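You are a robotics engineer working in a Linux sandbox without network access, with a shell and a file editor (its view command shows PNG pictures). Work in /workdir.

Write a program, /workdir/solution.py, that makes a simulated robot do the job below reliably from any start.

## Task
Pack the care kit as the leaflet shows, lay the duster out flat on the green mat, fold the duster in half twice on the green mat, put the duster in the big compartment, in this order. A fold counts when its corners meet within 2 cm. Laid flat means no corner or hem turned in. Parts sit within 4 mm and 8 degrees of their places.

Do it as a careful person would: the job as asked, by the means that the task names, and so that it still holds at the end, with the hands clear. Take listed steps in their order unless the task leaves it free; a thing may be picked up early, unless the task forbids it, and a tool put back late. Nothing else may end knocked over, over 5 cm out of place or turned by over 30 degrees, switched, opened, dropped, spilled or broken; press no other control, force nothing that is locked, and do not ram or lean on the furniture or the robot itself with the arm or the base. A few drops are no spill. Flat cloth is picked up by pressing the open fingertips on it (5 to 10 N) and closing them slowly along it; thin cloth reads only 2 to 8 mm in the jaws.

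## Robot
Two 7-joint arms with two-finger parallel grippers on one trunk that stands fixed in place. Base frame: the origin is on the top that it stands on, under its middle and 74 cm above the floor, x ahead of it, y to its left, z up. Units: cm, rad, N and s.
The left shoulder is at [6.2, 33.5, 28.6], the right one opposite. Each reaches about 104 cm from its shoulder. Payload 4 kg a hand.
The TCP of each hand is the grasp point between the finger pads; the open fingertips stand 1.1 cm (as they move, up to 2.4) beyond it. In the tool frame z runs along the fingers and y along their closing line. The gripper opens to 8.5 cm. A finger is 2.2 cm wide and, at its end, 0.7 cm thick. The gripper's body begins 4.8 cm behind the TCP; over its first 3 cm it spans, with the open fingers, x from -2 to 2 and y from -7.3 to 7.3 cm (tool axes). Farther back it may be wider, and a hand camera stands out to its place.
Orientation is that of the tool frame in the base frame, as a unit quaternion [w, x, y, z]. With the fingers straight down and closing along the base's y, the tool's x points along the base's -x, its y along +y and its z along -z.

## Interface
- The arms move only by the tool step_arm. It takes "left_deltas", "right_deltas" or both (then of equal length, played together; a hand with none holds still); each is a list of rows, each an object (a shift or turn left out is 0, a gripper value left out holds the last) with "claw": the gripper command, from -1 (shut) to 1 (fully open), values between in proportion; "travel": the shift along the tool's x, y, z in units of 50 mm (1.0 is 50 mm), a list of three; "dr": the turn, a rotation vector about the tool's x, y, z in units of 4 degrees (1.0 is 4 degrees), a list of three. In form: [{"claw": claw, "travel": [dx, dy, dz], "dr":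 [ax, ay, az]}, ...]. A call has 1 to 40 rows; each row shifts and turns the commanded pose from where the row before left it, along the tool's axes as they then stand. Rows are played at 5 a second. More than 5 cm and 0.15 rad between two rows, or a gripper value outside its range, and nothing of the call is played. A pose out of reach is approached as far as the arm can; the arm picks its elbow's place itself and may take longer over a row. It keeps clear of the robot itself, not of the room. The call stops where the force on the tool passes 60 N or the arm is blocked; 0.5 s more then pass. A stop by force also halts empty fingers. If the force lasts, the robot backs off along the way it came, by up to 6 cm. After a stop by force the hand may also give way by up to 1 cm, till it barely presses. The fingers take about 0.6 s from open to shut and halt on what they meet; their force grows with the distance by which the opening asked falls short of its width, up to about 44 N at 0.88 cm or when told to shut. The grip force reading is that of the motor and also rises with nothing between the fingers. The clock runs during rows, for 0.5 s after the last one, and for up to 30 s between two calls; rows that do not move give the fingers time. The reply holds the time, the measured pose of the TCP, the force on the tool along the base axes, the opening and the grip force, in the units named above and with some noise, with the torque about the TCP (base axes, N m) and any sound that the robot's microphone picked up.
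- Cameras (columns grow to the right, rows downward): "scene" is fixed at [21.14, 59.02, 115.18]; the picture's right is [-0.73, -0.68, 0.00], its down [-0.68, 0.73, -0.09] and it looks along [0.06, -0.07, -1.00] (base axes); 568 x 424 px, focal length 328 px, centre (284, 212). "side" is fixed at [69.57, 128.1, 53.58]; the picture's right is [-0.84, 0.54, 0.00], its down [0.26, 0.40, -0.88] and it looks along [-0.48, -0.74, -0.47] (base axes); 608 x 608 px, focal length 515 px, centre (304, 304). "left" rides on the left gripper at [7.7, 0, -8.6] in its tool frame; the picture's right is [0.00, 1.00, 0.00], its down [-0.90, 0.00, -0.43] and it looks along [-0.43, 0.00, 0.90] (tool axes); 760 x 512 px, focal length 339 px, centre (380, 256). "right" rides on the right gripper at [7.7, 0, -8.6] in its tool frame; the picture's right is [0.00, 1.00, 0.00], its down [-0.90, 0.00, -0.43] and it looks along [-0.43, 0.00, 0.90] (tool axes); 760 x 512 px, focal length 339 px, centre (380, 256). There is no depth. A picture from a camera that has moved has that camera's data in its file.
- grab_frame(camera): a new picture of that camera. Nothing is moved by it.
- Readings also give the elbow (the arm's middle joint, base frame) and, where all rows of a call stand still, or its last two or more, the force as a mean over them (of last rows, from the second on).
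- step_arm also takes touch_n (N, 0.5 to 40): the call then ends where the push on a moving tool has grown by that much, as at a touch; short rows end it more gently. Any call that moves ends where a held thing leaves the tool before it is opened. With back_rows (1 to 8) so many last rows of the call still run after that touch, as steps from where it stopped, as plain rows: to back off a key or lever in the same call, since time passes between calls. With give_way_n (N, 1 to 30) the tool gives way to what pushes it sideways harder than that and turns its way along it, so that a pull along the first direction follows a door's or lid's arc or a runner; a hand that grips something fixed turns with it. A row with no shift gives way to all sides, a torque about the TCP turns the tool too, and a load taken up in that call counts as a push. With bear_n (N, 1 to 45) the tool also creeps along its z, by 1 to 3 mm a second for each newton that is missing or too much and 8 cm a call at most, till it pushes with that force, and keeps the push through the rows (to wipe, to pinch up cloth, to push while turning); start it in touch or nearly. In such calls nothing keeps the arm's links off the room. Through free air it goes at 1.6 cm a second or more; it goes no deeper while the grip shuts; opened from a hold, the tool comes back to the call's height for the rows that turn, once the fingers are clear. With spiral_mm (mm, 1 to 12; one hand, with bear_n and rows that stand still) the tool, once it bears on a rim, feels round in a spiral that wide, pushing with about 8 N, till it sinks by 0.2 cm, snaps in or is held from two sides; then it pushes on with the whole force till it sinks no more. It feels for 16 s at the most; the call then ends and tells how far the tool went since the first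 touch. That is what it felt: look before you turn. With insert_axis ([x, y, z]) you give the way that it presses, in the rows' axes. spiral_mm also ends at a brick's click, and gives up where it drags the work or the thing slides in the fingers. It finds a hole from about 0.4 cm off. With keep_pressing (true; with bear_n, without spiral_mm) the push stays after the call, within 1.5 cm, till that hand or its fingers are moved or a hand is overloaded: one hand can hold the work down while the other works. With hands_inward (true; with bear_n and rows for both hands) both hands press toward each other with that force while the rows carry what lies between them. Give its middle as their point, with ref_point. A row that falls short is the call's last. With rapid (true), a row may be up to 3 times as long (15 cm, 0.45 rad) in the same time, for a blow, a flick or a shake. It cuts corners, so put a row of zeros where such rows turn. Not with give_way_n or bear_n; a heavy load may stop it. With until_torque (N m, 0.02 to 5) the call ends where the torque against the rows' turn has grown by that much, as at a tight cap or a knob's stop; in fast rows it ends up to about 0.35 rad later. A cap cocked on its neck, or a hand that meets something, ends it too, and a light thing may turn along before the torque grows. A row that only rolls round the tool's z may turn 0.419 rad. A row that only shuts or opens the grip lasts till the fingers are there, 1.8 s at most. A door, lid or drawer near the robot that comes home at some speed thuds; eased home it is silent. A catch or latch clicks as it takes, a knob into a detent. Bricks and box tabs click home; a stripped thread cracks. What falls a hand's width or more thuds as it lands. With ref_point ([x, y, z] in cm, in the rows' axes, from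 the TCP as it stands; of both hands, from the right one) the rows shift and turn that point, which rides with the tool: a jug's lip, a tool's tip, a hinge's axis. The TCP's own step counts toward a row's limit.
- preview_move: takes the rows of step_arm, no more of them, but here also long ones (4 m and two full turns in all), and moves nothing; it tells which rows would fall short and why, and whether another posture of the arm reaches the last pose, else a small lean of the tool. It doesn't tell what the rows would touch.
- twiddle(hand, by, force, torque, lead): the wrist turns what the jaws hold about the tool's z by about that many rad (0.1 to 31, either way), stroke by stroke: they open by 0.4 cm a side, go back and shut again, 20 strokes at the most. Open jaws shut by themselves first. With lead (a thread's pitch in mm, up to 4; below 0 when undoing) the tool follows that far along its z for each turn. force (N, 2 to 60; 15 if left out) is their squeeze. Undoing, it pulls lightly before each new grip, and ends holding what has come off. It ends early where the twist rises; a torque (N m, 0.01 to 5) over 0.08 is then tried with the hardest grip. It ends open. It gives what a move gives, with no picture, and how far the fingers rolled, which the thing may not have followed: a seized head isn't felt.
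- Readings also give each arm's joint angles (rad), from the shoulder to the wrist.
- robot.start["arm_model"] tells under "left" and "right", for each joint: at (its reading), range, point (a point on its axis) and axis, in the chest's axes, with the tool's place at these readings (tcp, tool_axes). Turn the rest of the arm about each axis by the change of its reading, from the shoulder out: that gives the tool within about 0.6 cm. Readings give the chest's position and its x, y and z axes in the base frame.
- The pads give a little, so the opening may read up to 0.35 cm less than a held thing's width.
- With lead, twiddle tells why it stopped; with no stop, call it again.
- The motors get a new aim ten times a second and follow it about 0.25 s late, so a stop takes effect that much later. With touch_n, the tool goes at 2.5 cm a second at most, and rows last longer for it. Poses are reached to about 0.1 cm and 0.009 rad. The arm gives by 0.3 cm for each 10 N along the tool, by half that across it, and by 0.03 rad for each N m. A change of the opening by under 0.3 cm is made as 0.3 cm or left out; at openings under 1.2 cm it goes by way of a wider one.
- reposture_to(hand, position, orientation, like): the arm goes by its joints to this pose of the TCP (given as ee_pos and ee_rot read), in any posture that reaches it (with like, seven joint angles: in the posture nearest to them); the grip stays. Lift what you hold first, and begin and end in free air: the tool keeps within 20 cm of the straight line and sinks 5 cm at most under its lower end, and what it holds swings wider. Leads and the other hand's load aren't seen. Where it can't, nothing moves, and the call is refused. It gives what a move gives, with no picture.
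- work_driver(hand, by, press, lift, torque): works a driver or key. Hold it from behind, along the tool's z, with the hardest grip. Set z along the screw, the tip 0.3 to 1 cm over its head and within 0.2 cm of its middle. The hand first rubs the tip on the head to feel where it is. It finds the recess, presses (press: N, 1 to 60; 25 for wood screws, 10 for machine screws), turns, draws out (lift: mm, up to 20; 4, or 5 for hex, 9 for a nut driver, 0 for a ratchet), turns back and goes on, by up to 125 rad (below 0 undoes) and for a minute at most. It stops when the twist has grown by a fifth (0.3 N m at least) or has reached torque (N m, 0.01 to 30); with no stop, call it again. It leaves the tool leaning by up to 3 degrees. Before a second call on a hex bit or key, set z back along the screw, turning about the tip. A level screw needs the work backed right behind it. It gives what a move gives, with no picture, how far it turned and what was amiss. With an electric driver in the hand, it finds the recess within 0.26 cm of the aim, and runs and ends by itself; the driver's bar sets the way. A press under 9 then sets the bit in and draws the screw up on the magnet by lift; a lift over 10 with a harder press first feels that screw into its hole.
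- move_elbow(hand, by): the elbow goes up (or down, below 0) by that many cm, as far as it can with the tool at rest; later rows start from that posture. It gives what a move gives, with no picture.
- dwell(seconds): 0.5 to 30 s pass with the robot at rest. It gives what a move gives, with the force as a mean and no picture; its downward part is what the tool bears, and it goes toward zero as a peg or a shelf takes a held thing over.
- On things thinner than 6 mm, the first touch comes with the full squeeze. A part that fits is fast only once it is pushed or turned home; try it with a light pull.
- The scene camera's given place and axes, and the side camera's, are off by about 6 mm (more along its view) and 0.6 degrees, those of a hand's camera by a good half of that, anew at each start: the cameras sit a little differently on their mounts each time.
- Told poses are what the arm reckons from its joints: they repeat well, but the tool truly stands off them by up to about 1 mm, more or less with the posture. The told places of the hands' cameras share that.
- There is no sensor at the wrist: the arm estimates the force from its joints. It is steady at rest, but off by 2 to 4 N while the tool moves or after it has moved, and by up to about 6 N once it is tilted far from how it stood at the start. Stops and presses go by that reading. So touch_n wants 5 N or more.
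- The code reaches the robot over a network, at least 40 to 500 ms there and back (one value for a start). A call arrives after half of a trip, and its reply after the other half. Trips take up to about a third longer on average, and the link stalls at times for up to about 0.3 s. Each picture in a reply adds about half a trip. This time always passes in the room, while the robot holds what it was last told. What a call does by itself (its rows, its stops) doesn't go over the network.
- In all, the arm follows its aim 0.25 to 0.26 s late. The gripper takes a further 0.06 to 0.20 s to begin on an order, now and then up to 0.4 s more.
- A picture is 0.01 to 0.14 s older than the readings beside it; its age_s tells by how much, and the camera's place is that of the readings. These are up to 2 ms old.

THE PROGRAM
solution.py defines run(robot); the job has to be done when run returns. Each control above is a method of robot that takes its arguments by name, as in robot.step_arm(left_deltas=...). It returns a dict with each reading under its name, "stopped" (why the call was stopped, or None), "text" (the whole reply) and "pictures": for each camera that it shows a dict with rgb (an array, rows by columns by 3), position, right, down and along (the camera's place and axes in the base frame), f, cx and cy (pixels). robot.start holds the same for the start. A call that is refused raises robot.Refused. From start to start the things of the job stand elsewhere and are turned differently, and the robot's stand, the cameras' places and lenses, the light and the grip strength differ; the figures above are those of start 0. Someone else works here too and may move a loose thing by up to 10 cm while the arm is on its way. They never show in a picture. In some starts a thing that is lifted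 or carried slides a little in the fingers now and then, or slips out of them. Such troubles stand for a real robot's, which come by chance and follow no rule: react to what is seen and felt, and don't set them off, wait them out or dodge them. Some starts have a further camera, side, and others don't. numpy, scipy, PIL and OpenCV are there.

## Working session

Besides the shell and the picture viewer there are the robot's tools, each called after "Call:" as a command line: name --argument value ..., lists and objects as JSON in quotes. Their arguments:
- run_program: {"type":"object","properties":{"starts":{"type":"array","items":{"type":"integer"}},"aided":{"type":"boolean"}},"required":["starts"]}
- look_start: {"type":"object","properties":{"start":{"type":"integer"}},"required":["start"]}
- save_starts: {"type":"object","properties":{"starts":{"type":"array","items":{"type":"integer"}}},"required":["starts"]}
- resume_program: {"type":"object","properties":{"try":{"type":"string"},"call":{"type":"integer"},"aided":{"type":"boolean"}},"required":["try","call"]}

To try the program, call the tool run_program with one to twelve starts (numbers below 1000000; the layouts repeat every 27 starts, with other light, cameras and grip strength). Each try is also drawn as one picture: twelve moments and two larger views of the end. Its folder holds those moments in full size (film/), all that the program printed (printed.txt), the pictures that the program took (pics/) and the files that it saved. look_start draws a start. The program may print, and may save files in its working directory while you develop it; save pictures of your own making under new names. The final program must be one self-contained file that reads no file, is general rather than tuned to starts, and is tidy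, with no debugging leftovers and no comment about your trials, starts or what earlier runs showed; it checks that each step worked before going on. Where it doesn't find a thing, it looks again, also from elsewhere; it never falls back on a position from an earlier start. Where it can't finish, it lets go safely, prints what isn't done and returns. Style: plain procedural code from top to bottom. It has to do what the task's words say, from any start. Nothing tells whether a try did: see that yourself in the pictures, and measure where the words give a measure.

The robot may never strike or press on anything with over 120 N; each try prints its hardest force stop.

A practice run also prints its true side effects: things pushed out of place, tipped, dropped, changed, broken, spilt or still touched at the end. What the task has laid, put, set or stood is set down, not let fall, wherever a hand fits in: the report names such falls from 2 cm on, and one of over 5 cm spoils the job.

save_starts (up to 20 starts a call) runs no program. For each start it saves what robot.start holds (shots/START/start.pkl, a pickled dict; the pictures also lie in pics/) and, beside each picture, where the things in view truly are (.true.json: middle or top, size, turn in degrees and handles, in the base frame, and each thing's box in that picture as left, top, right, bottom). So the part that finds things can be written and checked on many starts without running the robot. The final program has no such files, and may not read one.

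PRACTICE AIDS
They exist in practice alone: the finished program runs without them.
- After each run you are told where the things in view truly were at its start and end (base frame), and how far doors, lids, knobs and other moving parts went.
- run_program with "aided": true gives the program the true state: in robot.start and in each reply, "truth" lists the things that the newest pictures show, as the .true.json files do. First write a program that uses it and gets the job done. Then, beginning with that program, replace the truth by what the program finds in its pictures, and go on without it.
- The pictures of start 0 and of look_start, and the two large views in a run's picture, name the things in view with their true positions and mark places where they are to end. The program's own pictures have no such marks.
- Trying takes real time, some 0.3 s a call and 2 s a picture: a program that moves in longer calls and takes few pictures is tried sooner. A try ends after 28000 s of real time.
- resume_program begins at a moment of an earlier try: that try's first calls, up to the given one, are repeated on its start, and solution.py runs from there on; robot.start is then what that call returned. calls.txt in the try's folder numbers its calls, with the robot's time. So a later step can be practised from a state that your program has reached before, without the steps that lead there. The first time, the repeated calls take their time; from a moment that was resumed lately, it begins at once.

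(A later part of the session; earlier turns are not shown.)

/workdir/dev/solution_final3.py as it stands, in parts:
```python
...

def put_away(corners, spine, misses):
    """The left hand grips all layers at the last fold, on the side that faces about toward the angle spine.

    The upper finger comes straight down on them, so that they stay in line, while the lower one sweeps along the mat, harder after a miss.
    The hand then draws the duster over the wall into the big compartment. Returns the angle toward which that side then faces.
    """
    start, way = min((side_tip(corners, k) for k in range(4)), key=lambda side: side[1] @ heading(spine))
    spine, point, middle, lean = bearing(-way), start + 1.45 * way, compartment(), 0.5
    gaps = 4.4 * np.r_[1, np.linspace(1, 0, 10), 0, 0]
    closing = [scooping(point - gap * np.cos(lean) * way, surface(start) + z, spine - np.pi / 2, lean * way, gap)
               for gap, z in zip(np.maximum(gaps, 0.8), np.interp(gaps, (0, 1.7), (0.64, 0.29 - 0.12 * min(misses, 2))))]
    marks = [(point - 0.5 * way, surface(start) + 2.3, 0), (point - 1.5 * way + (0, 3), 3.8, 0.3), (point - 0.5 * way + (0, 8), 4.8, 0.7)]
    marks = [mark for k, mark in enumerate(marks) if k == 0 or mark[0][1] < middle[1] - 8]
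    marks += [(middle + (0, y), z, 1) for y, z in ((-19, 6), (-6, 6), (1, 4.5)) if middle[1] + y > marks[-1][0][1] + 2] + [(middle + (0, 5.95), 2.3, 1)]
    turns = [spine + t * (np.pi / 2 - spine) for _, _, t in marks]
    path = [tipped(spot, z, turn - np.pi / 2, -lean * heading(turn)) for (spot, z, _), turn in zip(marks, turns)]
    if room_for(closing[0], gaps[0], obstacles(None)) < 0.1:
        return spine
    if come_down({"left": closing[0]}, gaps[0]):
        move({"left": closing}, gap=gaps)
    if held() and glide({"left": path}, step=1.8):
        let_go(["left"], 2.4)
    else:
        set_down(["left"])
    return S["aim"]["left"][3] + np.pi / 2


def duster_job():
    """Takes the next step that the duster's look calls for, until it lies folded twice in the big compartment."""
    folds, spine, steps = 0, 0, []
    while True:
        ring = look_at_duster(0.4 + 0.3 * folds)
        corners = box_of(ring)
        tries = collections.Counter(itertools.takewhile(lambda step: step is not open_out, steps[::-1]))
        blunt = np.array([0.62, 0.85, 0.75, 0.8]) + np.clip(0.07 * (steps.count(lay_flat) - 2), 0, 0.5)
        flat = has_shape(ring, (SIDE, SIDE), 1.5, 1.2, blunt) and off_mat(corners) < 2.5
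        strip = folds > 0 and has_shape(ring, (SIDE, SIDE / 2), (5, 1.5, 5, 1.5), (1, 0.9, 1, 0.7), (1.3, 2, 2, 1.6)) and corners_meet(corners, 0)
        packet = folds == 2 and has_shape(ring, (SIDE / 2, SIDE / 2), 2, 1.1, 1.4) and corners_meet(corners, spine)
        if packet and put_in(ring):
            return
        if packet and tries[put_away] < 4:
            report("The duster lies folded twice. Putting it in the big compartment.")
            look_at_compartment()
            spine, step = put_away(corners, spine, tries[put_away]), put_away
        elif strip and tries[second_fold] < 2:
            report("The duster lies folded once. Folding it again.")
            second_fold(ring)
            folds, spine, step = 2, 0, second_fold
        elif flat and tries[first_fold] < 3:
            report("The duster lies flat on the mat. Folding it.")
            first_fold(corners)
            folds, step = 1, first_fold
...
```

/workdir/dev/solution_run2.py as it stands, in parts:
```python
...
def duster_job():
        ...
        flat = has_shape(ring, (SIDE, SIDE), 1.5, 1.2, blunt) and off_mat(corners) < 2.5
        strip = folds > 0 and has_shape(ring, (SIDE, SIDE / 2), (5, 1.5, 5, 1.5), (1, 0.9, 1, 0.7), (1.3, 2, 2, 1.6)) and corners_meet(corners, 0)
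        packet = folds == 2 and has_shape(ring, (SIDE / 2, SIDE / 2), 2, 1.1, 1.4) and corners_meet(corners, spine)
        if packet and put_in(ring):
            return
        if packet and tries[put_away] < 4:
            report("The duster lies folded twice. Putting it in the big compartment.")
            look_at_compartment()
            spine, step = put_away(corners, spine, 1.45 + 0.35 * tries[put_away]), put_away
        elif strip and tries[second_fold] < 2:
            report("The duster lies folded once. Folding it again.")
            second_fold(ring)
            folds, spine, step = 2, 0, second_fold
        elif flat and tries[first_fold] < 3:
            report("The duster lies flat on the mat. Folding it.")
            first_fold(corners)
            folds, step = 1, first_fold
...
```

Call:
run_program --starts '[510,511,512,513,514,515,516,517,518,519]' --aided false

```text
start 510: the program ran to its end; ended at 1324 s after 480 calls; force stops 0; side effects: none; picture: runs/088_start510/film.png
truly, at the start (base frame, cm): string wax stick middle [20.1, 93.0, 3.2], turned 32.0 degrees; cleaner bottle middle [10.0, 87.7, 4.3], turned -70.0 degrees; lemon oil bottle middle [31.1, 95.2, 3.8], turned 168.0 degrees; pick tin middle [21.8, 86.8, 1.5], turned 4.0 degrees; steel slide middle [30.4, 87.7, 2.8], turned 91.0 degrees; fret eraser middle [-1.2, 96.1, 1.4], turned 104.0 degrees; string winder middle [40.9, 89.5, 1.1], turned 88.0 degrees; duster middle [26.6, 12.1, 2.2], its own corners [[17.6, 8.4, 1.2], [22.8, 15.0, 0.1], [32.1, 21.2, 0.1], [24.1, 5.5, 0.1]], 21% lying open; green mat top [22.7, 43.0, 0.2], turned 90.0 degrees; big compartment top [30.2, 72.5, 0.6], turned 90.0 degrees; leaflet middle [-6.1, 66.9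, 13.3], turned 86.0 degrees; care case middle [23.7, 72.5, 1.3], turned 90.0 degrees; folded teal t-shirt middle [25.0, -12.5, 3.1], turned 91.0 degrees; folded teal t-shirt middle [24.7, -12.9, 1.0], turned 89.0 degrees
truly, at the end (base frame, cm): string wax stick middle [10.7, 73.7, 3.8], turned 33.0 degrees; cleaner bottle middle [10.8, 65.2, 4.9], turned -68.0 degrees; lemon oil bottle middle [10.8, 69.7, 4.4], turned 170.0 degrees; pick tin middle [10.7, 78.7, 2.1], turned 7.0 degrees; steel slide middle [16.8, 65.3, 3.4], turned 91.0 degrees; fret eraser middle [16.6, 70.3, 2.0], turned 90.0 degrees; string winder middle [17.1, 77.7, 1.7], turned 90.0 degrees; duster middle [29.7, 71.7, 1.1], its own corners [[22.6, 64.5, 1.3], [22.6, 64.9, 1.0], [22.4, 65.0, 1.8], [22.4, 65.1, 1.6]], 26% lying open; green mat top [22.7, 43.0, 0.2], turned 90.0 degrees; big compartment top [30.2, 72.5, 0.6], turned 90.0 degrees; folded teal t-shirt middle [25.0, -12.5, 3.1], turned 91.0 degrees; folded teal t-shirt middle [24.7, -12.9, 1.0], turned 89.0 degrees; care case middle [23.7, 72.5, 1.3], turned 90.0 degrees; leaflet middle [-6.1, 66.9, 13.3], turned 86.0 degrees
  69 s  The fret eraser sits in its pocket.
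 104 s  The string winder sits in its pocket.
 137 s  The steel slide sits in its pocket.
 168 s  The pick tin sits in its pocket.
 199 s  The cleaner bottle sits in its pocket.
 235 s  The lemon oil bottle sits in its pocket.
 267 s  The string wax stick sits in its pocket.
 290 s  Opening the duster out.
 785 s  Opening the duster out.
1022 s  Laying the duster flat by its far hem.
1115 s  The duster lies flat on the mat. Folding it.
1174 s  The duster lies folded once. Folding it again.
1252 s  The duster lies folded twice. Putting it in the big compartment.
1323 s  Done: the kit is packed, and the duster lies folded twice in the big compartment.

start 511: the program ran to its end; ended at 371 s after 234 calls; force stops 0; side effects: none; picture: runs/088_start511/film.png
truly, at the start (base frame, cm): string wax stick middle [15.3, 87.3, 3.2], turned -79.0 degrees; cleaner bottle middle [40.3, 96.0, 4.3], turned 129.0 degrees; lemon oil bottle middle [20.6, 95.3, 3.8], turned 129.0 degrees; pick tin middle [31.8, 88.1, 1.5], turned -49.0 degrees; steel slide middle [19.6, 88.2, 2.8], turned 23.0 degrees; fret eraser middle [8.6, 89.3, 1.4], turned 143.0 degrees; string winder middle [41.0, 88.1, 1.1], turned 55.0 degrees; duster middle [31.0, 14.8, 2.0], its own corners [[23.1, 7.2, 0.8], [24.4, 15.6, 0.1], [31.4, 22.6, 0.1], [32.7, 9.2, 0.7]], 24% lying open; green mat top [22.7, 43.0, 0.2], turned 90.0 degrees; big compartment top [30.2, 72.5, 0.6], turned 90.0 degrees; folded teal t-shirt middle [25.0, -12.5, 3.1], turned 91.0 degrees; care case middle [23.7, 72.5, 1.3], turned 90.0 degrees; folded teal t-shirt middle [24.7, -12.9, 1.0], turned 89.0 degrees; leaflet middle [-11.5, 59.6, 13.3], turned 95.0 degrees
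truly, at the end (base frame, cm): string wax stick middle [14.4, 78.6, 2.8], turned 164.0 degrees; cleaner bottle middle [10.9, 65.4, 4.9], turned 130.0 degrees; lemon oil bottle middle [11.0, 69.7, 4.4], turned 131.0 degrees; pick tin middle [10.8, 79.0, 2.1], turned -48.0 degrees; steel slide middle [16.9, 65.6, 3.4], turned 56.0 degrees; fret eraser middle [17.0, 70.5, 2.0], turned 90.0 degrees; string winder middle [17.4, 77.8, 1.7], turned 91.0 degrees; duster middle [31.0, 14.8, 2.0], its own corners [[23.1, 7.2, 0.8], [24.4, 15.6, 0.1], [31.4, 22.6, 0.1], [32.7, 9.2, 0.7]], 24% lying open; green mat top [22.7, 43.0, 0.2], turned 90.0 degrees; big compartment top [30.4, 72.7, 0.6], turned 90.0 degrees; folded teal t-shirt middle [25.0, -12.5, 3.1], turned 91.0 degrees; care case middle [23.9, 72.7, 1.3], turned 90.0 degrees; folded teal t-shirt middle [24.7, -12.9, 1.0], turned 89.0 degrees; leaflet middle [-11.5, 59.6, 13.3], turned 95.0 degrees
  54 s  The fret eraser sits in its pocket.
  78 s  The string winder sits in its pocket.
 110 s  The steel slide sits in its pocket.
 133 s  The pick tin sits in its pocket.
 157 s  The cleaner bottle sits in its pocket.
 183 s  The lemon oil bottle sits in its pocket.
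 197 s  Looking for the string wax stick.
 220 s  Looking for the string wax stick.
 241 s  Looking for the string wax stick.
 262 s  Looking for the string wax stick.
 283 s  Looking for the string wax stick.
 304 s  Looking for the string wax stick.
 325 s  Looking for the string wax stick.
 346 s  Looking for the string wax stick.
 367 s  Stopped, as the string wax stick is not in its pocket. Not done: packing the kit; laying out, folding and putting away the duster; the last check of the kit.

start 512: the program ran to its end; ended at 1479 s after 652 calls; force stops 0; side effects: none; picture: runs/088_start512/film.png
truly, at the start (base frame, cm): string wax stick middle [36.0, 96.1, 3.2], turned -22.0 degrees; cleaner bottle middle [21.8, 96.0, 4.3], turned -42.0 degrees; lemon oil bottle middle [15.5, 89.0, 3.8], turned 13.0 degrees; pick tin middle [2.6, 88.8, 1.5], turned -93.0 degrees; steel slide middle [28.4, 96.1, 2.8], turned -56.0 degrees; fret eraser middle [22.2, 89.3, 1.4], turned 109.0 degrees; string winder middle [32.4, 87.3, 1.1], turned -164.0 degrees; duster middle [21.1, 10.7, 2.2], its own corners [[13.2, 6.2, 0.9], [16.3, 12.6, 0.1], [20.8, 20.0, 0.1], [21.1, 1.6, 0.1]], 20% lying open; green mat top [17.7, 43.0, 0.2], turned 90.0 degrees; big compartment top [25.2, 72.5, 0.6], turned 90.0 degrees; folded teal t-shirt middle [20.0, -12.5, 3.1], turned 91.0 degrees; folded teal t-shirt middle [19.7, -12.9, 1.0], turned 89.0 degrees
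truly, at the end (base frame, cm): string wax stick middle [5.8, 73.6, 3.8], turned -21.0 degrees; cleaner bottle middle [5.9, 65.2, 4.9], turned -41.0 degrees; lemon oil bottle middle [5.8, 69.4, 4.4], turned 14.0 degrees; pick tin middle [6.0, 78.7, 2.1], turned -63.0 degrees; steel slide middle [11.9, 65.3, 3.4], turned -19.0 degrees; fret eraser middle [11.9, 70.1, 2.0], turned 90.0 degrees; string winder middle [12.2, 77.6, 1.7], turned 89.0 degrees; duster middle [20.7, 35.5, 0.7], its own corners [[13.3, 42.0, 0.7], [14.7, 42.5, 1.5], [14.3, 43.0, 0.8], [13.6, 42.2, 0.8]], 26% lying open; green mat top [17.7, 43.0, 0.2], turned 90.0 degrees; big compartment top [25.4, 72.4, 0.6], turned 90.0 degrees; folded teal t-shirt middle [20.0, -12.5, 3.1], turned 91.0 degrees; folded teal t-shirt middle [19.7, -12.9, 1.0], turned 89.0 degrees; care case middle [18.9, 72.4, 1.3], turned 90.0 degrees; leaflet middle [-13.2, 57.4, 13.3], turned 93.0 degrees
  64 s  The fret eraser sits in its pocket.
  89 s  The string winder sits in its pocket.
 114 s  The steel slide sits in its pocket.
 134 s  The pick tin sits in its pocket.
 158 s  The cleaner bottle sits in its pocket.
 183 s  The lemon oil bottle sits in its pocket.
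 209 s  The string wax stick sits in its pocket.
 226 s  Opening the duster out.
 271 s  Opening the duster out.
 348 s  Laying the duster flat by its far hem.
 433 s  The duster lies flat on the mat. Folding it.
 485 s  The duster lies folded once. Folding it again.
 555 s  The duster lies folded twice. Putting it in the big compartment.
 607 s  Opening the duster out.
1012 s  Opening the duster out.
1122 s  Laying the duster flat by its far hem.
1202 s  The duster lies flat on the mat. Folding it.
1268 s  The duster lies folded once. Folding it again.
1333 s  The duster lies folded twice. Putting it in the big compartment.
1370 s  The duster lies folded twice. Putting it in the big compartment.
1402 s  The duster lies folded twice. Putting it in the big compartment.
1438 s  The duster lies folded twice. Putting it in the big compartment.
1474 s  Stopped, as the practice time is over. Not done: laying out, folding and putting away the duster; the last check of the kit.

start 513: the program ran to its end; ended at 538 s after 246 calls; force stops 0; side effects: none; picture: runs/088_start513/film.png
truly, at the start (base frame, cm): string wax stick middle [28.1, 85.3, 3.2], turned -8.0 degrees; cleaner bottle middle [1.6, 77.1, 4.3], turned 76.0 degrees; lemon oil bottle middle [5.8, 88.6, 3.8], turned -151.0 degrees; pick tin middle [-1.1, 87.2, 1.5], turned -167.0 degrees; steel slide middle [13.3, 87.4, 2.8], turned 107.0 degrees; fret eraser middle [22.0, 91.4, 1.4], turned -10.0 degrees; string winder middle [34.8, 89.4, 1.1], turned -178.0 degrees; duster middle [21.5, 14.2, 2.2], its own corners [[13.5, 9.9, 0.7], [17.9, 16.7, 0.1], [26.8, 22.1, 0.1], [19.4, 5.5, 0.1]], 19% lying open; green mat top [22.7, 43.0, 0.2], turned 90.0 degrees; big compartment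 top [30.2, 72.5, 0.6], turned 90.0 degrees; care case middle [23.7, 72.5, 1.3], turned 90.0 degrees; leaflet middle [-12.7, 60.4, 13.3], turned 90.0 degrees; folded teal t-shirt middle [25.0, -12.5, 3.1], turned 91.0 degrees; folded teal t-shirt middle [24.7, -12.9, 1.0], turned 89.0 degrees
truly, at the end (base frame, cm): string wax stick middle [30.7, 47.5, 1.2], turned -180.0 degrees; cleaner bottle middle [10.5, 65.0, 4.9], turned 122.0 degrees; lemon oil bottle middle [10.5, 69.5, 4.4], turned -114.0 degrees; pick tin middle [10.7, 78.7, 2.1], turned -119.0 degrees; steel slide middle [16.5, 65.0, 3.4], turned 111.0 degrees; fret eraser middle [16.6, 69.9, 2.0], turned -91.0 degrees; string winder middle [17.1, 77.4, 1.7], turned 88.0 degrees; duster middle [21.5, 14.2, 2.2], its own corners [[13.5, 9.9, 0.7], [17.9, 16.7, 0.1], [26.8, 22.1, 0.1], [19.4, 5.5, 0.1]], 19% lying open; green mat top [22.7, 43.0, 0.2], turned 90.0 degrees; big compartment top [30.1, 72.0, 0.6], turned 89.0 degrees; folded teal t-shirt middle [25.0, -12.5, 3.1], turned 91.0 degrees; folded teal t-shirt middle [24.7, -12.9, 1.0], turned 89.0 degrees; care case middle [23.6, 72.1, 1.3], turned 89.0 degrees
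  71 s  The fret eraser sits in its pocket.
 105 s  The string winder sits in its pocket.
 147 s  The steel slide sits in its pocket.
 180 s  The pick tin sits in its pocket.
 211 s  The cleaner bottle sits in its pocket.
 244 s  The lemon oil bottle sits in its pocket.
 253 s  Looking for the string wax stick.
 281 s  Looking for the string wax stick.
 310 s  Looking for the string wax stick.
 344 s  Looking for the string wax stick.
 374 s  Looking for the string wax stick.
 412 s  Looking for the string wax stick.
 453 s  Looking for the string wax stick.
 495 s  Looking for the string wax stick.
 533 s  Stopped, as the string wax stick is not in its pocket. Not done: packing the kit; laying out, folding and putting away the duster; the last check of the kit.

start 514: the program ran to its end; ended at 1074 s after 494 calls; force stops 0; side effects: none; picture: runs/088_start514/film.png
truly, at the start (base frame, cm): string wax stick middle [11.3, 97.1, 3.2], turned -39.0 degrees; cleaner bottle middle [-5.5, 83.9, 4.3], turned -74.0 degrees; lemon oil bottle middle [32.3, 96.5, 3.8], turned -24.0 degrees; pick tin middle [5.5, 87.5, 1.5], turned -25.0 degrees; steel slide middle [12.1, 92.8, 2.8], turned -87.0 degrees; fret eraser middle [20.6, 97.4, 1.4], turned 137.0 degrees; string winder middle [20.3, 88.8, 1.1], turned -173.0 degrees; duster middle [20.9, 14.8, 2.3], its own corners [[12.5, 11.1, 0.6], [16.4, 16.3, 0.1], [24.0, 23.3, 0.1], [21.7, 5.9, 0.1]], 21% lying open; green mat top [17.7, 43.0, 0.2], turned 90.0 degrees; big compartment top [25.2, 72.5, 0.6], turned 90.0 degrees; folded teal t-shirt middle [20.0, -12.5, 3.1], turned 91.0 degrees; care case middle [18.7, 72.5, 1.3], turned 90.0 degrees; folded teal t-shirt middle [19.7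, -12.9, 1.0], turned 89.0 degrees
truly, at the end (base frame, cm): string wax stick middle [5.7, 73.7, 3.8], turned -38.0 degrees; cleaner bottle middle [5.7, 65.4, 4.9], turned -26.0 degrees; lemon oil bottle middle [5.7, 69.6, 4.4], turned -26.0 degrees; pick tin middle [5.7, 78.9, 2.1], turned -25.0 degrees; steel slide middle [11.7, 65.4, 3.4], turned -90.0 degrees; fret eraser middle [11.6, 70.4, 2.0], turned 89.0 degrees; string winder middle [12.2, 77.8, 1.7], turned 90.0 degrees; duster middle [24.7, 71.8, 1.0], its own corners [[17.8, 65.0, 1.6], [18.0, 64.7, 0.7], [18.0, 64.6, 0.9], [17.7, 64.7, 1.1]], 26% lying open; green mat top [17.7, 43.0, 0.2], turned 90.0 degrees; big compartment top [25.2, 72.6, 0.6], turned 90.0 degrees; folded teal t-shirt middle [20.0, -12.5, 3.1], turned 91.0 degrees; care case middle [18.7, 72.6, 1.3], turned 90.0 degrees; folded teal t-shirt middle [19.7, -12.9, 1.0], turned 89.0 degrees; leaflet middle [-12.1, 58.0, 13.3], turned 88.0 degrees
  52 s  The fret eraser sits in its pocket.
  66 s  Looking for the string winder.
 104 s  The string winder sits in its pocket.
 127 s  The steel slide sits in its pocket.
 148 s  The pick tin sits in its pocket.
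 171 s  The cleaner bottle sits in its pocket.
 196 s  The lemon oil bottle sits in its pocket.
 220 s  The string wax stick sits in its pocket.
 237 s  Opening the duster out.
 601 s  Opening the duster out.
 705 s  Laying the duster flat by its far hem.
 781 s  Laying the duster flat by its far hem.
 899 s  The duster lies flat on the mat. Folding it.
 949 s  The duster lies folded once. Folding it again.
1016 s  The duster lies folded twice. Putting it in the big compartment.
1074 s  Done: the kit is packed, and the duster lies folded twice in the big compartment.

start 515: the program ran to its end; ended at 710 s after 324 calls; force stops 0; side effects: none; picture: runs/088_start515/film.png
truly, at the start (base frame, cm): string wax stick middle [37.8, 91.0, 3.2], turned 4.0 degrees; cleaner bottle middle [-3.2, 95.6, 4.3], turned 31.0 degrees; lemon oil bottle middle [18.8, 93.0, 3.8], turned 83.0 degrees; pick tin middle [12.0, 92.4, 1.5], turned 27.0 degrees; steel slide middle [24.1, 97.7, 2.8], turned -95.0 degrees; fret eraser middle [8.5, 99.2, 1.4], turned -104.0 degrees; string winder middle [32.9, 99.2, 1.1], turned 172.0 degrees; duster middle [26.6, 16.5, 2.2], its own corners [[18.0, 14.0, 0.1], [21.7, 19.1, 0.1], [30.4, 24.4, 1.1], [27.4, 4.6, 0.1]], 20% lying open; green mat top [17.7, 48.0, 0.2], turned 90.0 degrees; big compartment top [25.2, 77.5, 0.6], turned 90.0 degrees; folded teal t-shirt middle [20.0, -7.5, 3.1], turned 91.0 degrees; folded teal t-shirt middle [19.7, -7.9, 1.0], turned 89.0 degrees
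truly, at the end (base frame, cm): string wax stick middle [5.7, 78.9, 3.8], turned 6.0 degrees; cleaner bottle middle [5.7, 70.4, 4.9], turned 79.0 degrees; lemon oil bottle middle [5.8, 74.7, 4.4], turned 85.0 degrees; pick tin middle [5.7, 84.0, 2.1], turned 63.0 degrees; steel slide middle [11.9, 70.4, 3.4], turned -92.0 degrees; fret eraser middle [11.7, 75.4, 2.0], turned -91.0 degrees; string winder middle [12.1, 82.8, 1.7], turned 92.0 degrees; duster middle [25.0, 77.5, 1.0], its own corners [[17.8, 70.6, 1.5], [18.1, 70.8, 0.7], [18.0, 70.3, 0.9], [17.9, 70.3, 1.0]], 26% lying open; green mat top [17.7, 48.0, 0.2], turned 90.0 degrees; big compartment top [25.2, 77.6, 0.6], turned 90.0 degrees; care case middle [18.7, 77.6, 1.3], turned 90.0 degrees; folded teal t-shirt middle [20.0, -7.5, 3.1], turned 91.0 degrees; folded teal t-shirt middle [19.7, -7.9, 1.0], turned 89.0 degrees; leaflet middle [-13.9, 59.7, 13.3], turned 85.0 degrees
  51 s  The fret eraser sits in its pocket.
  80 s  The string winder sits in its pocket.
 110 s  The steel slide sits in its pocket.
 134 s  The pick tin sits in its pocket.
 159 s  The cleaner bottle sits in its pocket.
 184 s  The lemon oil bottle sits in its pocket.
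 210 s  The string wax stick sits in its pocket.
 224 s  Opening the duster out.
 330 s  Laying the duster flat by its far hem.
 416 s  Laying the duster flat by its far hem.
 537 s  The duster lies flat on the mat. Folding it.
 586 s  The duster lies folded once. Folding it again.
 656 s  The duster lies folded twice. Putting it in the big compartment.
 710 s  Done: the kit is packed, and the duster lies folded twice in the big compartment.

start 516: the program ran to its end; ended at 831 s after 361 calls; force stops 0; side effects: none; picture: runs/088_start516/film.png
truly, at the start (base frame, cm): string wax stick middle [16.0, 87.8, 3.2], turned 7.0 degrees; cleaner bottle middle [2.7, 84.4, 4.3], turned -70.0 degrees; lemon oil bottle middle [10.5, 96.0, 3.8], turned 105.0 degrees; pick tin middle [21.5, 87.2, 1.5], turned 87.0 degrees; steel slide middle [15.1, 92.9, 2.8], turned 88.0 degrees; fret eraser middle [28.2, 90.1, 1.4], turned -70.0 degrees; string winder middle [39.1, 91.7, 1.1], turned 58.0 degrees; duster middle [29.1, 12.0, 2.3], its own corners [[21.3, 8.4, 0.1], [23.7, 17.4, 0.1], [30.7, 21.2, 0.1], [30.7, 1.8, 0.1]], 20% lying open; green mat top [22.7, 43.0, 0.2], turned 90.0 degrees; big compartment top [30.2, 72.5, 0.6], turned 90.0 degrees; folded teal t-shirt middle [25.0, -12.5, 3.1], turned 91.0 degrees; folded teal t-shirt middle [24.7, -12.9, 1.0], turned 89.0 degrees; care case middle [23.7, 72.5, 1.3], turned 90.0 degrees
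truly, at the end (base frame, cm): string wax stick middle [10.7, 73.7, 3.8], turned 8.0 degrees; cleaner bottle middle [10.7, 65.3, 4.9], turned -23.0 degrees; lemon oil bottle middle [10.7, 69.5, 4.4], turned 107.0 degrees; pick tin middle [10.7, 78.9, 2.1], turned 44.0 degrees; steel slide middle [16.6, 65.2, 3.4], turned 73.0 degrees; fret eraser middle [16.6, 70.3, 2.0], turned -91.0 degrees; string winder middle [17.1, 77.6, 1.7], turned 89.0 degrees; duster middle [29.7, 70.9, 1.0], its own corners [[22.5, 64.0, 1.1], [22.6, 64.5, 1.7], [22.9, 64.2, 0.7], [22.7, 64.0, 0.9]], 26% lying open; green mat top [22.7, 43.0, 0.2], turned 90.0 degrees; big compartment top [30.2, 72.5, 0.6], turned 90.0 degrees; folded teal t-shirt middle [25.0, -12.5, 3.1], turned 91.0 degrees; folded teal t-shirt middle [24.7, -12.9, 1.0], turned 89.0 degrees; care case middle [23.7, 72.5, 1.3], turned 90.0 degrees; leaflet middle [-12.1, 67.0, 13.3], turned 89.0 degrees
  47 s  Looking for the fret eraser.
  86 s  The fret eraser sits in its pocket.
 112 s  The string winder sits in its pocket.
 145 s  The steel slide sits in its pocket.
 173 s  The pick tin sits in its pocket.
 201 s  The cleaner bottle sits in its pocket.
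 232 s  The lemon oil bottle sits in its pocket.
 260 s  The string wax stick sits in its pocket.
 275 s  Opening the duster out.
 329 s  Opening the duster out.
 356 s  Opening the duster out.
 563 s  Laying the duster flat by its far hem.
 641 s  The duster lies flat on the mat. Folding it.
 699 s  The duster lies folded once. Folding it again.
 768 s  The duster lies folded twice. Putting it in the big compartment.
 830 s  Done: the kit is packed, and the duster lies folded twice in the big compartment.

start 517: the program ran to its end; ended at 883 s after 383 calls; force stops 0; side effects: none; picture: runs/088_start517/film.png
truly, at the start (base frame, cm): string wax stick middle [26.2, 94.6, 3.2], turned -139.0 degrees; cleaner bottle middle [12.6, 87.4, 4.3], turned -90.0 degrees; lemon oil bottle middle [35.0, 97.3, 3.8], turned 161.0 degrees; pick tin middle [20.3, 89.6, 1.5], turned 109.0 degrees; steel slide middle [8.6, 95.1, 2.8], turned -39.0 degrees; fret eraser middle [27.1, 85.8, 1.4], turned 90.0 degrees; string winder middle [38.0, 88.4, 1.1], turned -98.0 degrees; duster middle [33.4, 13.4, 2.0], its own corners [[25.3, 7.7, 1.4], [28.7, 14.6, 0.1], [32.6, 21.8, 0.1], [38.0, 4.3, 0.6]], 22% lying open; green mat top [22.7, 43.0, 0.2], turned 90.0 degrees; big compartment top [30.2, 72.5, 0.6], turned 90.0 degrees; leaflet middle [-10.3, 69.3, 13.3], turned 89.0 degrees; care case middle [23.7, 72.5, 1.3], turned 90.0 degrees; folded teal t-shirt middle [25.0, -12.5, 3.1], turned 91.0 degrees; folded teal t-shirt middle [24.7, -12.9, 1.0], turned 89.0 degrees
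truly, at the end (base frame, cm): string wax stick middle [10.7, 73.7, 3.8], turned -136.0 degrees; cleaner bottle middle [10.7, 65.3, 4.9], turned -89.0 degrees; lemon oil bottle middle [10.7, 69.6, 4.4], turned 163.0 degrees; pick tin middle [10.6, 78.9, 2.1], turned 134.0 degrees; steel slide middle [16.6, 65.3, 3.4], turned -37.0 degrees; fret eraser middle [16.5, 70.2, 2.0], turned 90.0 degrees; string winder middle [17.0, 77.6, 1.7], turned 90.0 degrees; duster middle [29.0, 71.5, 1.0], its own corners [[21.8, 65.4, 1.5], [21.8, 65.1, 1.4], [20.9, 65.1, 0.8], [21.1, 65.4, 0.7]], 27% lying open; green mat top [22.7, 43.0, 0.2], turned 90.0 degrees; big compartment top [30.1, 72.5, 0.6], turned 90.0 degrees; folded teal t-shirt middle [25.0, -12.5, 3.1], turned 91.0 degrees; folded teal t-shirt middle [24.7, -12.9, 1.0], turned 89.0 degrees; care case middle [23.6, 72.5, 1.3], turned 90.0 degrees; leaflet middle [-10.3, 69.3, 13.3], turned 89.0 degrees
  60 s  Looking for the fret eraser.
  79 s  The fret eraser sits in its pocket.
 122 s  The string winder sits in its pocket.
 150 s  The steel slide sits in its pocket.
 175 s  The pick tin sits in its pocket.
 200 s  The cleaner bottle sits in its pocket.
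 230 s  The lemon oil bottle sits in its pocket.
 257 s  The string wax stick sits in its pocket.
 277 s  Opening the duster out.
 619 s  Laying the duster flat by its far hem.
 708 s  The duster lies flat on the mat. Folding it.
 772 s  The duster lies folded once. Folding it again.
 825 s  The duster lies folded twice. Putting it in the big compartment.
 883 s  Done: the kit is packed, and the duster lies folded twice in the big compartment.

start 518: the program ran to its end; ended at 1140 s after 476 calls; force stops 0; side effects: none; picture: runs/088_start518/film.png
truly, at the start (base frame, cm): string wax stick middle [41.3, 96.2, 3.2], turned -179.0 degrees; cleaner bottle middle [5.5, 88.9, 4.3], turned -45.0 degrees; lemon oil bottle middle [8.4, 94.9, 3.8], turned -82.0 degrees; pick tin middle [22.9, 88.5, 1.5], turned -11.0 degrees; steel slide middle [17.0, 93.7, 2.8], turned -153.0 degrees; fret eraser middle [-4.8, 88.5, 1.4], turned 64.0 degrees; string winder middle [38.9, 88.1, 1.1], turned -20.0 degrees; duster middle [22.7, 15.2, 2.2], its own corners [[13.7, 12.6, 0.1], [18.6, 17.8, 0.1], [25.0, 24.4, 0.1], [23.3, 5.7, 0.6]], 23% lying open; green mat top [22.7, 43.0, 0.2], turned 90.0 degrees; big compartment top [30.2, 72.5, 0.6], turned 90.0 degrees; leaflet middle [-9.5, 60.1, 13.3], turned 85.0 degrees; folded teal t-shirt middle [25.0, -12.5, 3.1], turned 91.0 degrees; care case middle [23.7, 72.5, 1.3], turned 90.0 degrees; folded teal t-shirt middle [24.7, -12.9, 1.0], turned 89.0 degrees
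truly, at the end (base frame, cm): string wax stick middle [10.7, 73.7, 3.8], turned -154.0 degrees; cleaner bottle middle [10.8, 65.3, 4.9], turned -4.0 degrees; lemon oil bottle middle [10.8, 69.7, 4.4], turned -76.0 degrees; pick tin middle [10.8, 78.9, 2.1], turned -11.0 degrees; steel slide middle [16.8, 65.3, 3.4], turned -155.0 degrees; fret eraser middle [16.6, 70.4, 2.0], turned 90.0 degrees; string winder middle [17.1, 77.7, 1.7], turned 90.0 degrees; duster middle [32.1, 34.3, 0.9], its own corners [[24.8, 47.9, 1.4], [23.8, 28.7, 1.2], [34.0, 16.7, 0.1], [34.1, 24.5, 1.4]], 40% lying open; green mat top [22.7, 43.0, 0.2], turned 90.0 degrees; big compartment top [30.2, 72.6, 0.6], turned 90.0 degrees; folded teal t-shirt middle [25.0, -12.5, 3.1], turned 91.0 degrees; folded teal t-shirt middle [24.7, -12.9, 1.0], turned 89.0 degrees
  56 s  The fret eraser sits in its pocket.
  89 s  The string winder sits in its pocket.
 114 s  The steel slide sits in its pocket.
 138 s  The pick tin sits in its pocket.
 164 s  The cleaner bottle sits in its pocket.
 194 s  The lemon oil bottle sits in its pocket.
 224 s  The string wax stick sits in its pocket.
 242 s  Opening the duster out.
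 670 s  Laying the duster flat by its far hem.
 758 s  Laying the duster flat by its far hem.
 833 s  Laying the duster flat by its far hem.
 911 s  The duster lies flat on the mat. Folding it.
 962 s  The duster lies folded once. Folding it again.
1031 s  The duster lies folded twice. Putting it in the big compartment.
1083 s  Opening the duster out.
1135 s  Stopped, as the duster would not lie as it should. Not done: laying out, folding and putting away the duster; the last check of the kit.

start 519: the program ran to its end; ended at 1315 s after 547 calls; force stops 0; side effects: none; picture: runs/088_start519/film.png
truly, at the start (base frame, cm): string wax stick middle [39.6, 85.6, 3.2], turned -10.0 degrees; cleaner bottle middle [30.4, 88.5, 4.3], turned 44.0 degrees; lemon oil bottle middle [5.2, 88.8, 3.8], turned -57.0 degrees; pick tin middle [22.1, 88.5, 1.5], turned 106.0 degrees; steel slide middle [12.6, 93.7, 2.8], turned -65.0 degrees; fret eraser middle [7.9, 96.2, 1.4], turned -170.0 degrees; string winder middle [38.5, 92.6, 1.1], turned -22.0 degrees; duster middle [24.7, 13.6, 2.3], its own corners [[16.1, 11.6, 0.1], [20.7, 16.2, 0.1], [29.2, 21.1, 0.1], [23.6, 4.2, 0.1]], 20% lying open; green mat top [22.7, 43.0, 0.2], turned 90.0 degrees; big compartment top [30.2, 72.5, 0.6], turned 90.0 degrees; leaflet middle [-12.8, 64.3, 13.3], turned 89.0 degrees; care case middle [23.7, 72.5, 1.3], turned 90.0 degrees; folded teal t-shirt middle [25.0, -12.5, 3.1], turned 91.0 degrees; folded teal t-shirt middle [24.7, -12.9, 1.0], turned 89.0 degrees
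truly, at the end (base frame, cm): string wax stick middle [10.7, 73.8, 3.8], turned -8.0 degrees; cleaner bottle middle [10.7, 65.3, 4.9], turned 45.0 degrees; lemon oil bottle middle [10.8, 69.7, 4.4], turned -15.0 degrees; pick tin middle [10.7, 78.8, 2.1], turned 73.0 degrees; steel slide middle [16.8, 65.4, 3.4], turned -63.0 degrees; fret eraser middle [16.8, 70.3, 2.0], turned -90.0 degrees; string winder middle [17.1, 77.7, 1.7], turned 89.0 degrees; duster middle [29.5, 71.9, 1.0], its own corners [[22.0, 65.8, 1.3], [21.7, 65.8, 0.7], [21.8, 65.5, 0.8], [22.2, 65.3, 1.2]], 26% lying open; green mat top [22.7, 43.0, 0.2], turned 90.0 degrees; big compartment top [30.2, 72.6, 0.6], turned 90.0 degrees; folded teal t-shirt middle [25.0, -12.5, 3.1], turned 91.0 degrees; folded teal t-shirt middle [24.7, -12.9, 1.0], turned 89.0 degrees; care case middle [23.7, 72.6, 1.3], turned 90.0 degrees; leaflet middle [-12.8, 64.3, 13.3], turned 89.0 degrees
  67 s  The fret eraser sits in its pocket.
 102 s  The string winder sits in its pocket.
 128 s  The steel slide sits in its pocket.
 155 s  The pick tin sits in its pocket.
 181 s  The cleaner bottle sits in its pocket.
 209 s  The lemon oil bottle sits in its pocket.
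 238 s  The string wax stick sits in its pocket.
 257 s  Opening the duster out.
 337 s  Laying the duster flat by its far hem.
 419 s  The duster lies flat on the mat. Folding it.
 469 s  The duster lies folded once. Folding it again.
 544 s  The duster lies folded twice. Putting it in the big compartment.
 582 s  The duster lies folded twice. Putting it in the big compartment.
 619 s  The duster lies folded twice. Putting it in the big compartment.
 658 s  The duster lies folded twice. Putting it in the big compartment.
 698 s  Opening the duster out.
1050 s  Laying the duster flat by its far hem.
1141 s  The duster lies flat on the mat. Folding it.
1194 s  The duster lies folded once. Folding it again.
1252 s  The duster lies folded twice. Putting it in the big compartment.
1314 s  Done: the kit is packed, and the duster lies folded twice in the big compartment.
```

```bash
cd /workdir; python3 - <<'EOF'
s=open('dev/solution_final3.py').read(); old=open('dev/solution_run2.py').read()
cut=lambda t:t[t.index('def put_away('):t.index('def duster_job(')]
s=s.replace(cut(s),cut(old))
a='put_away(corners, spine, tries[put_away])'; assert s.count(a)==1
s=s.replace(a,'put_away(corners, spine, 1.45 + 0.35 * tries[put_away])')
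open('solution.py','w').write(s)
EOF
python3 -c "import solution" && echo imports; grep -nE "BEGUN|import time|DEV|truth|practice|^PATIENCE|put_away\(" solution.py
```

```text
imports
974:PATIENCE = 3000  # seconds after which the duster is not laid out anew
1491:def put_away(corners, spine, depth):
1534:            spine, step = put_away(corners, spine, 1.45 + 0.35 * tries[put_away]), put_away
```

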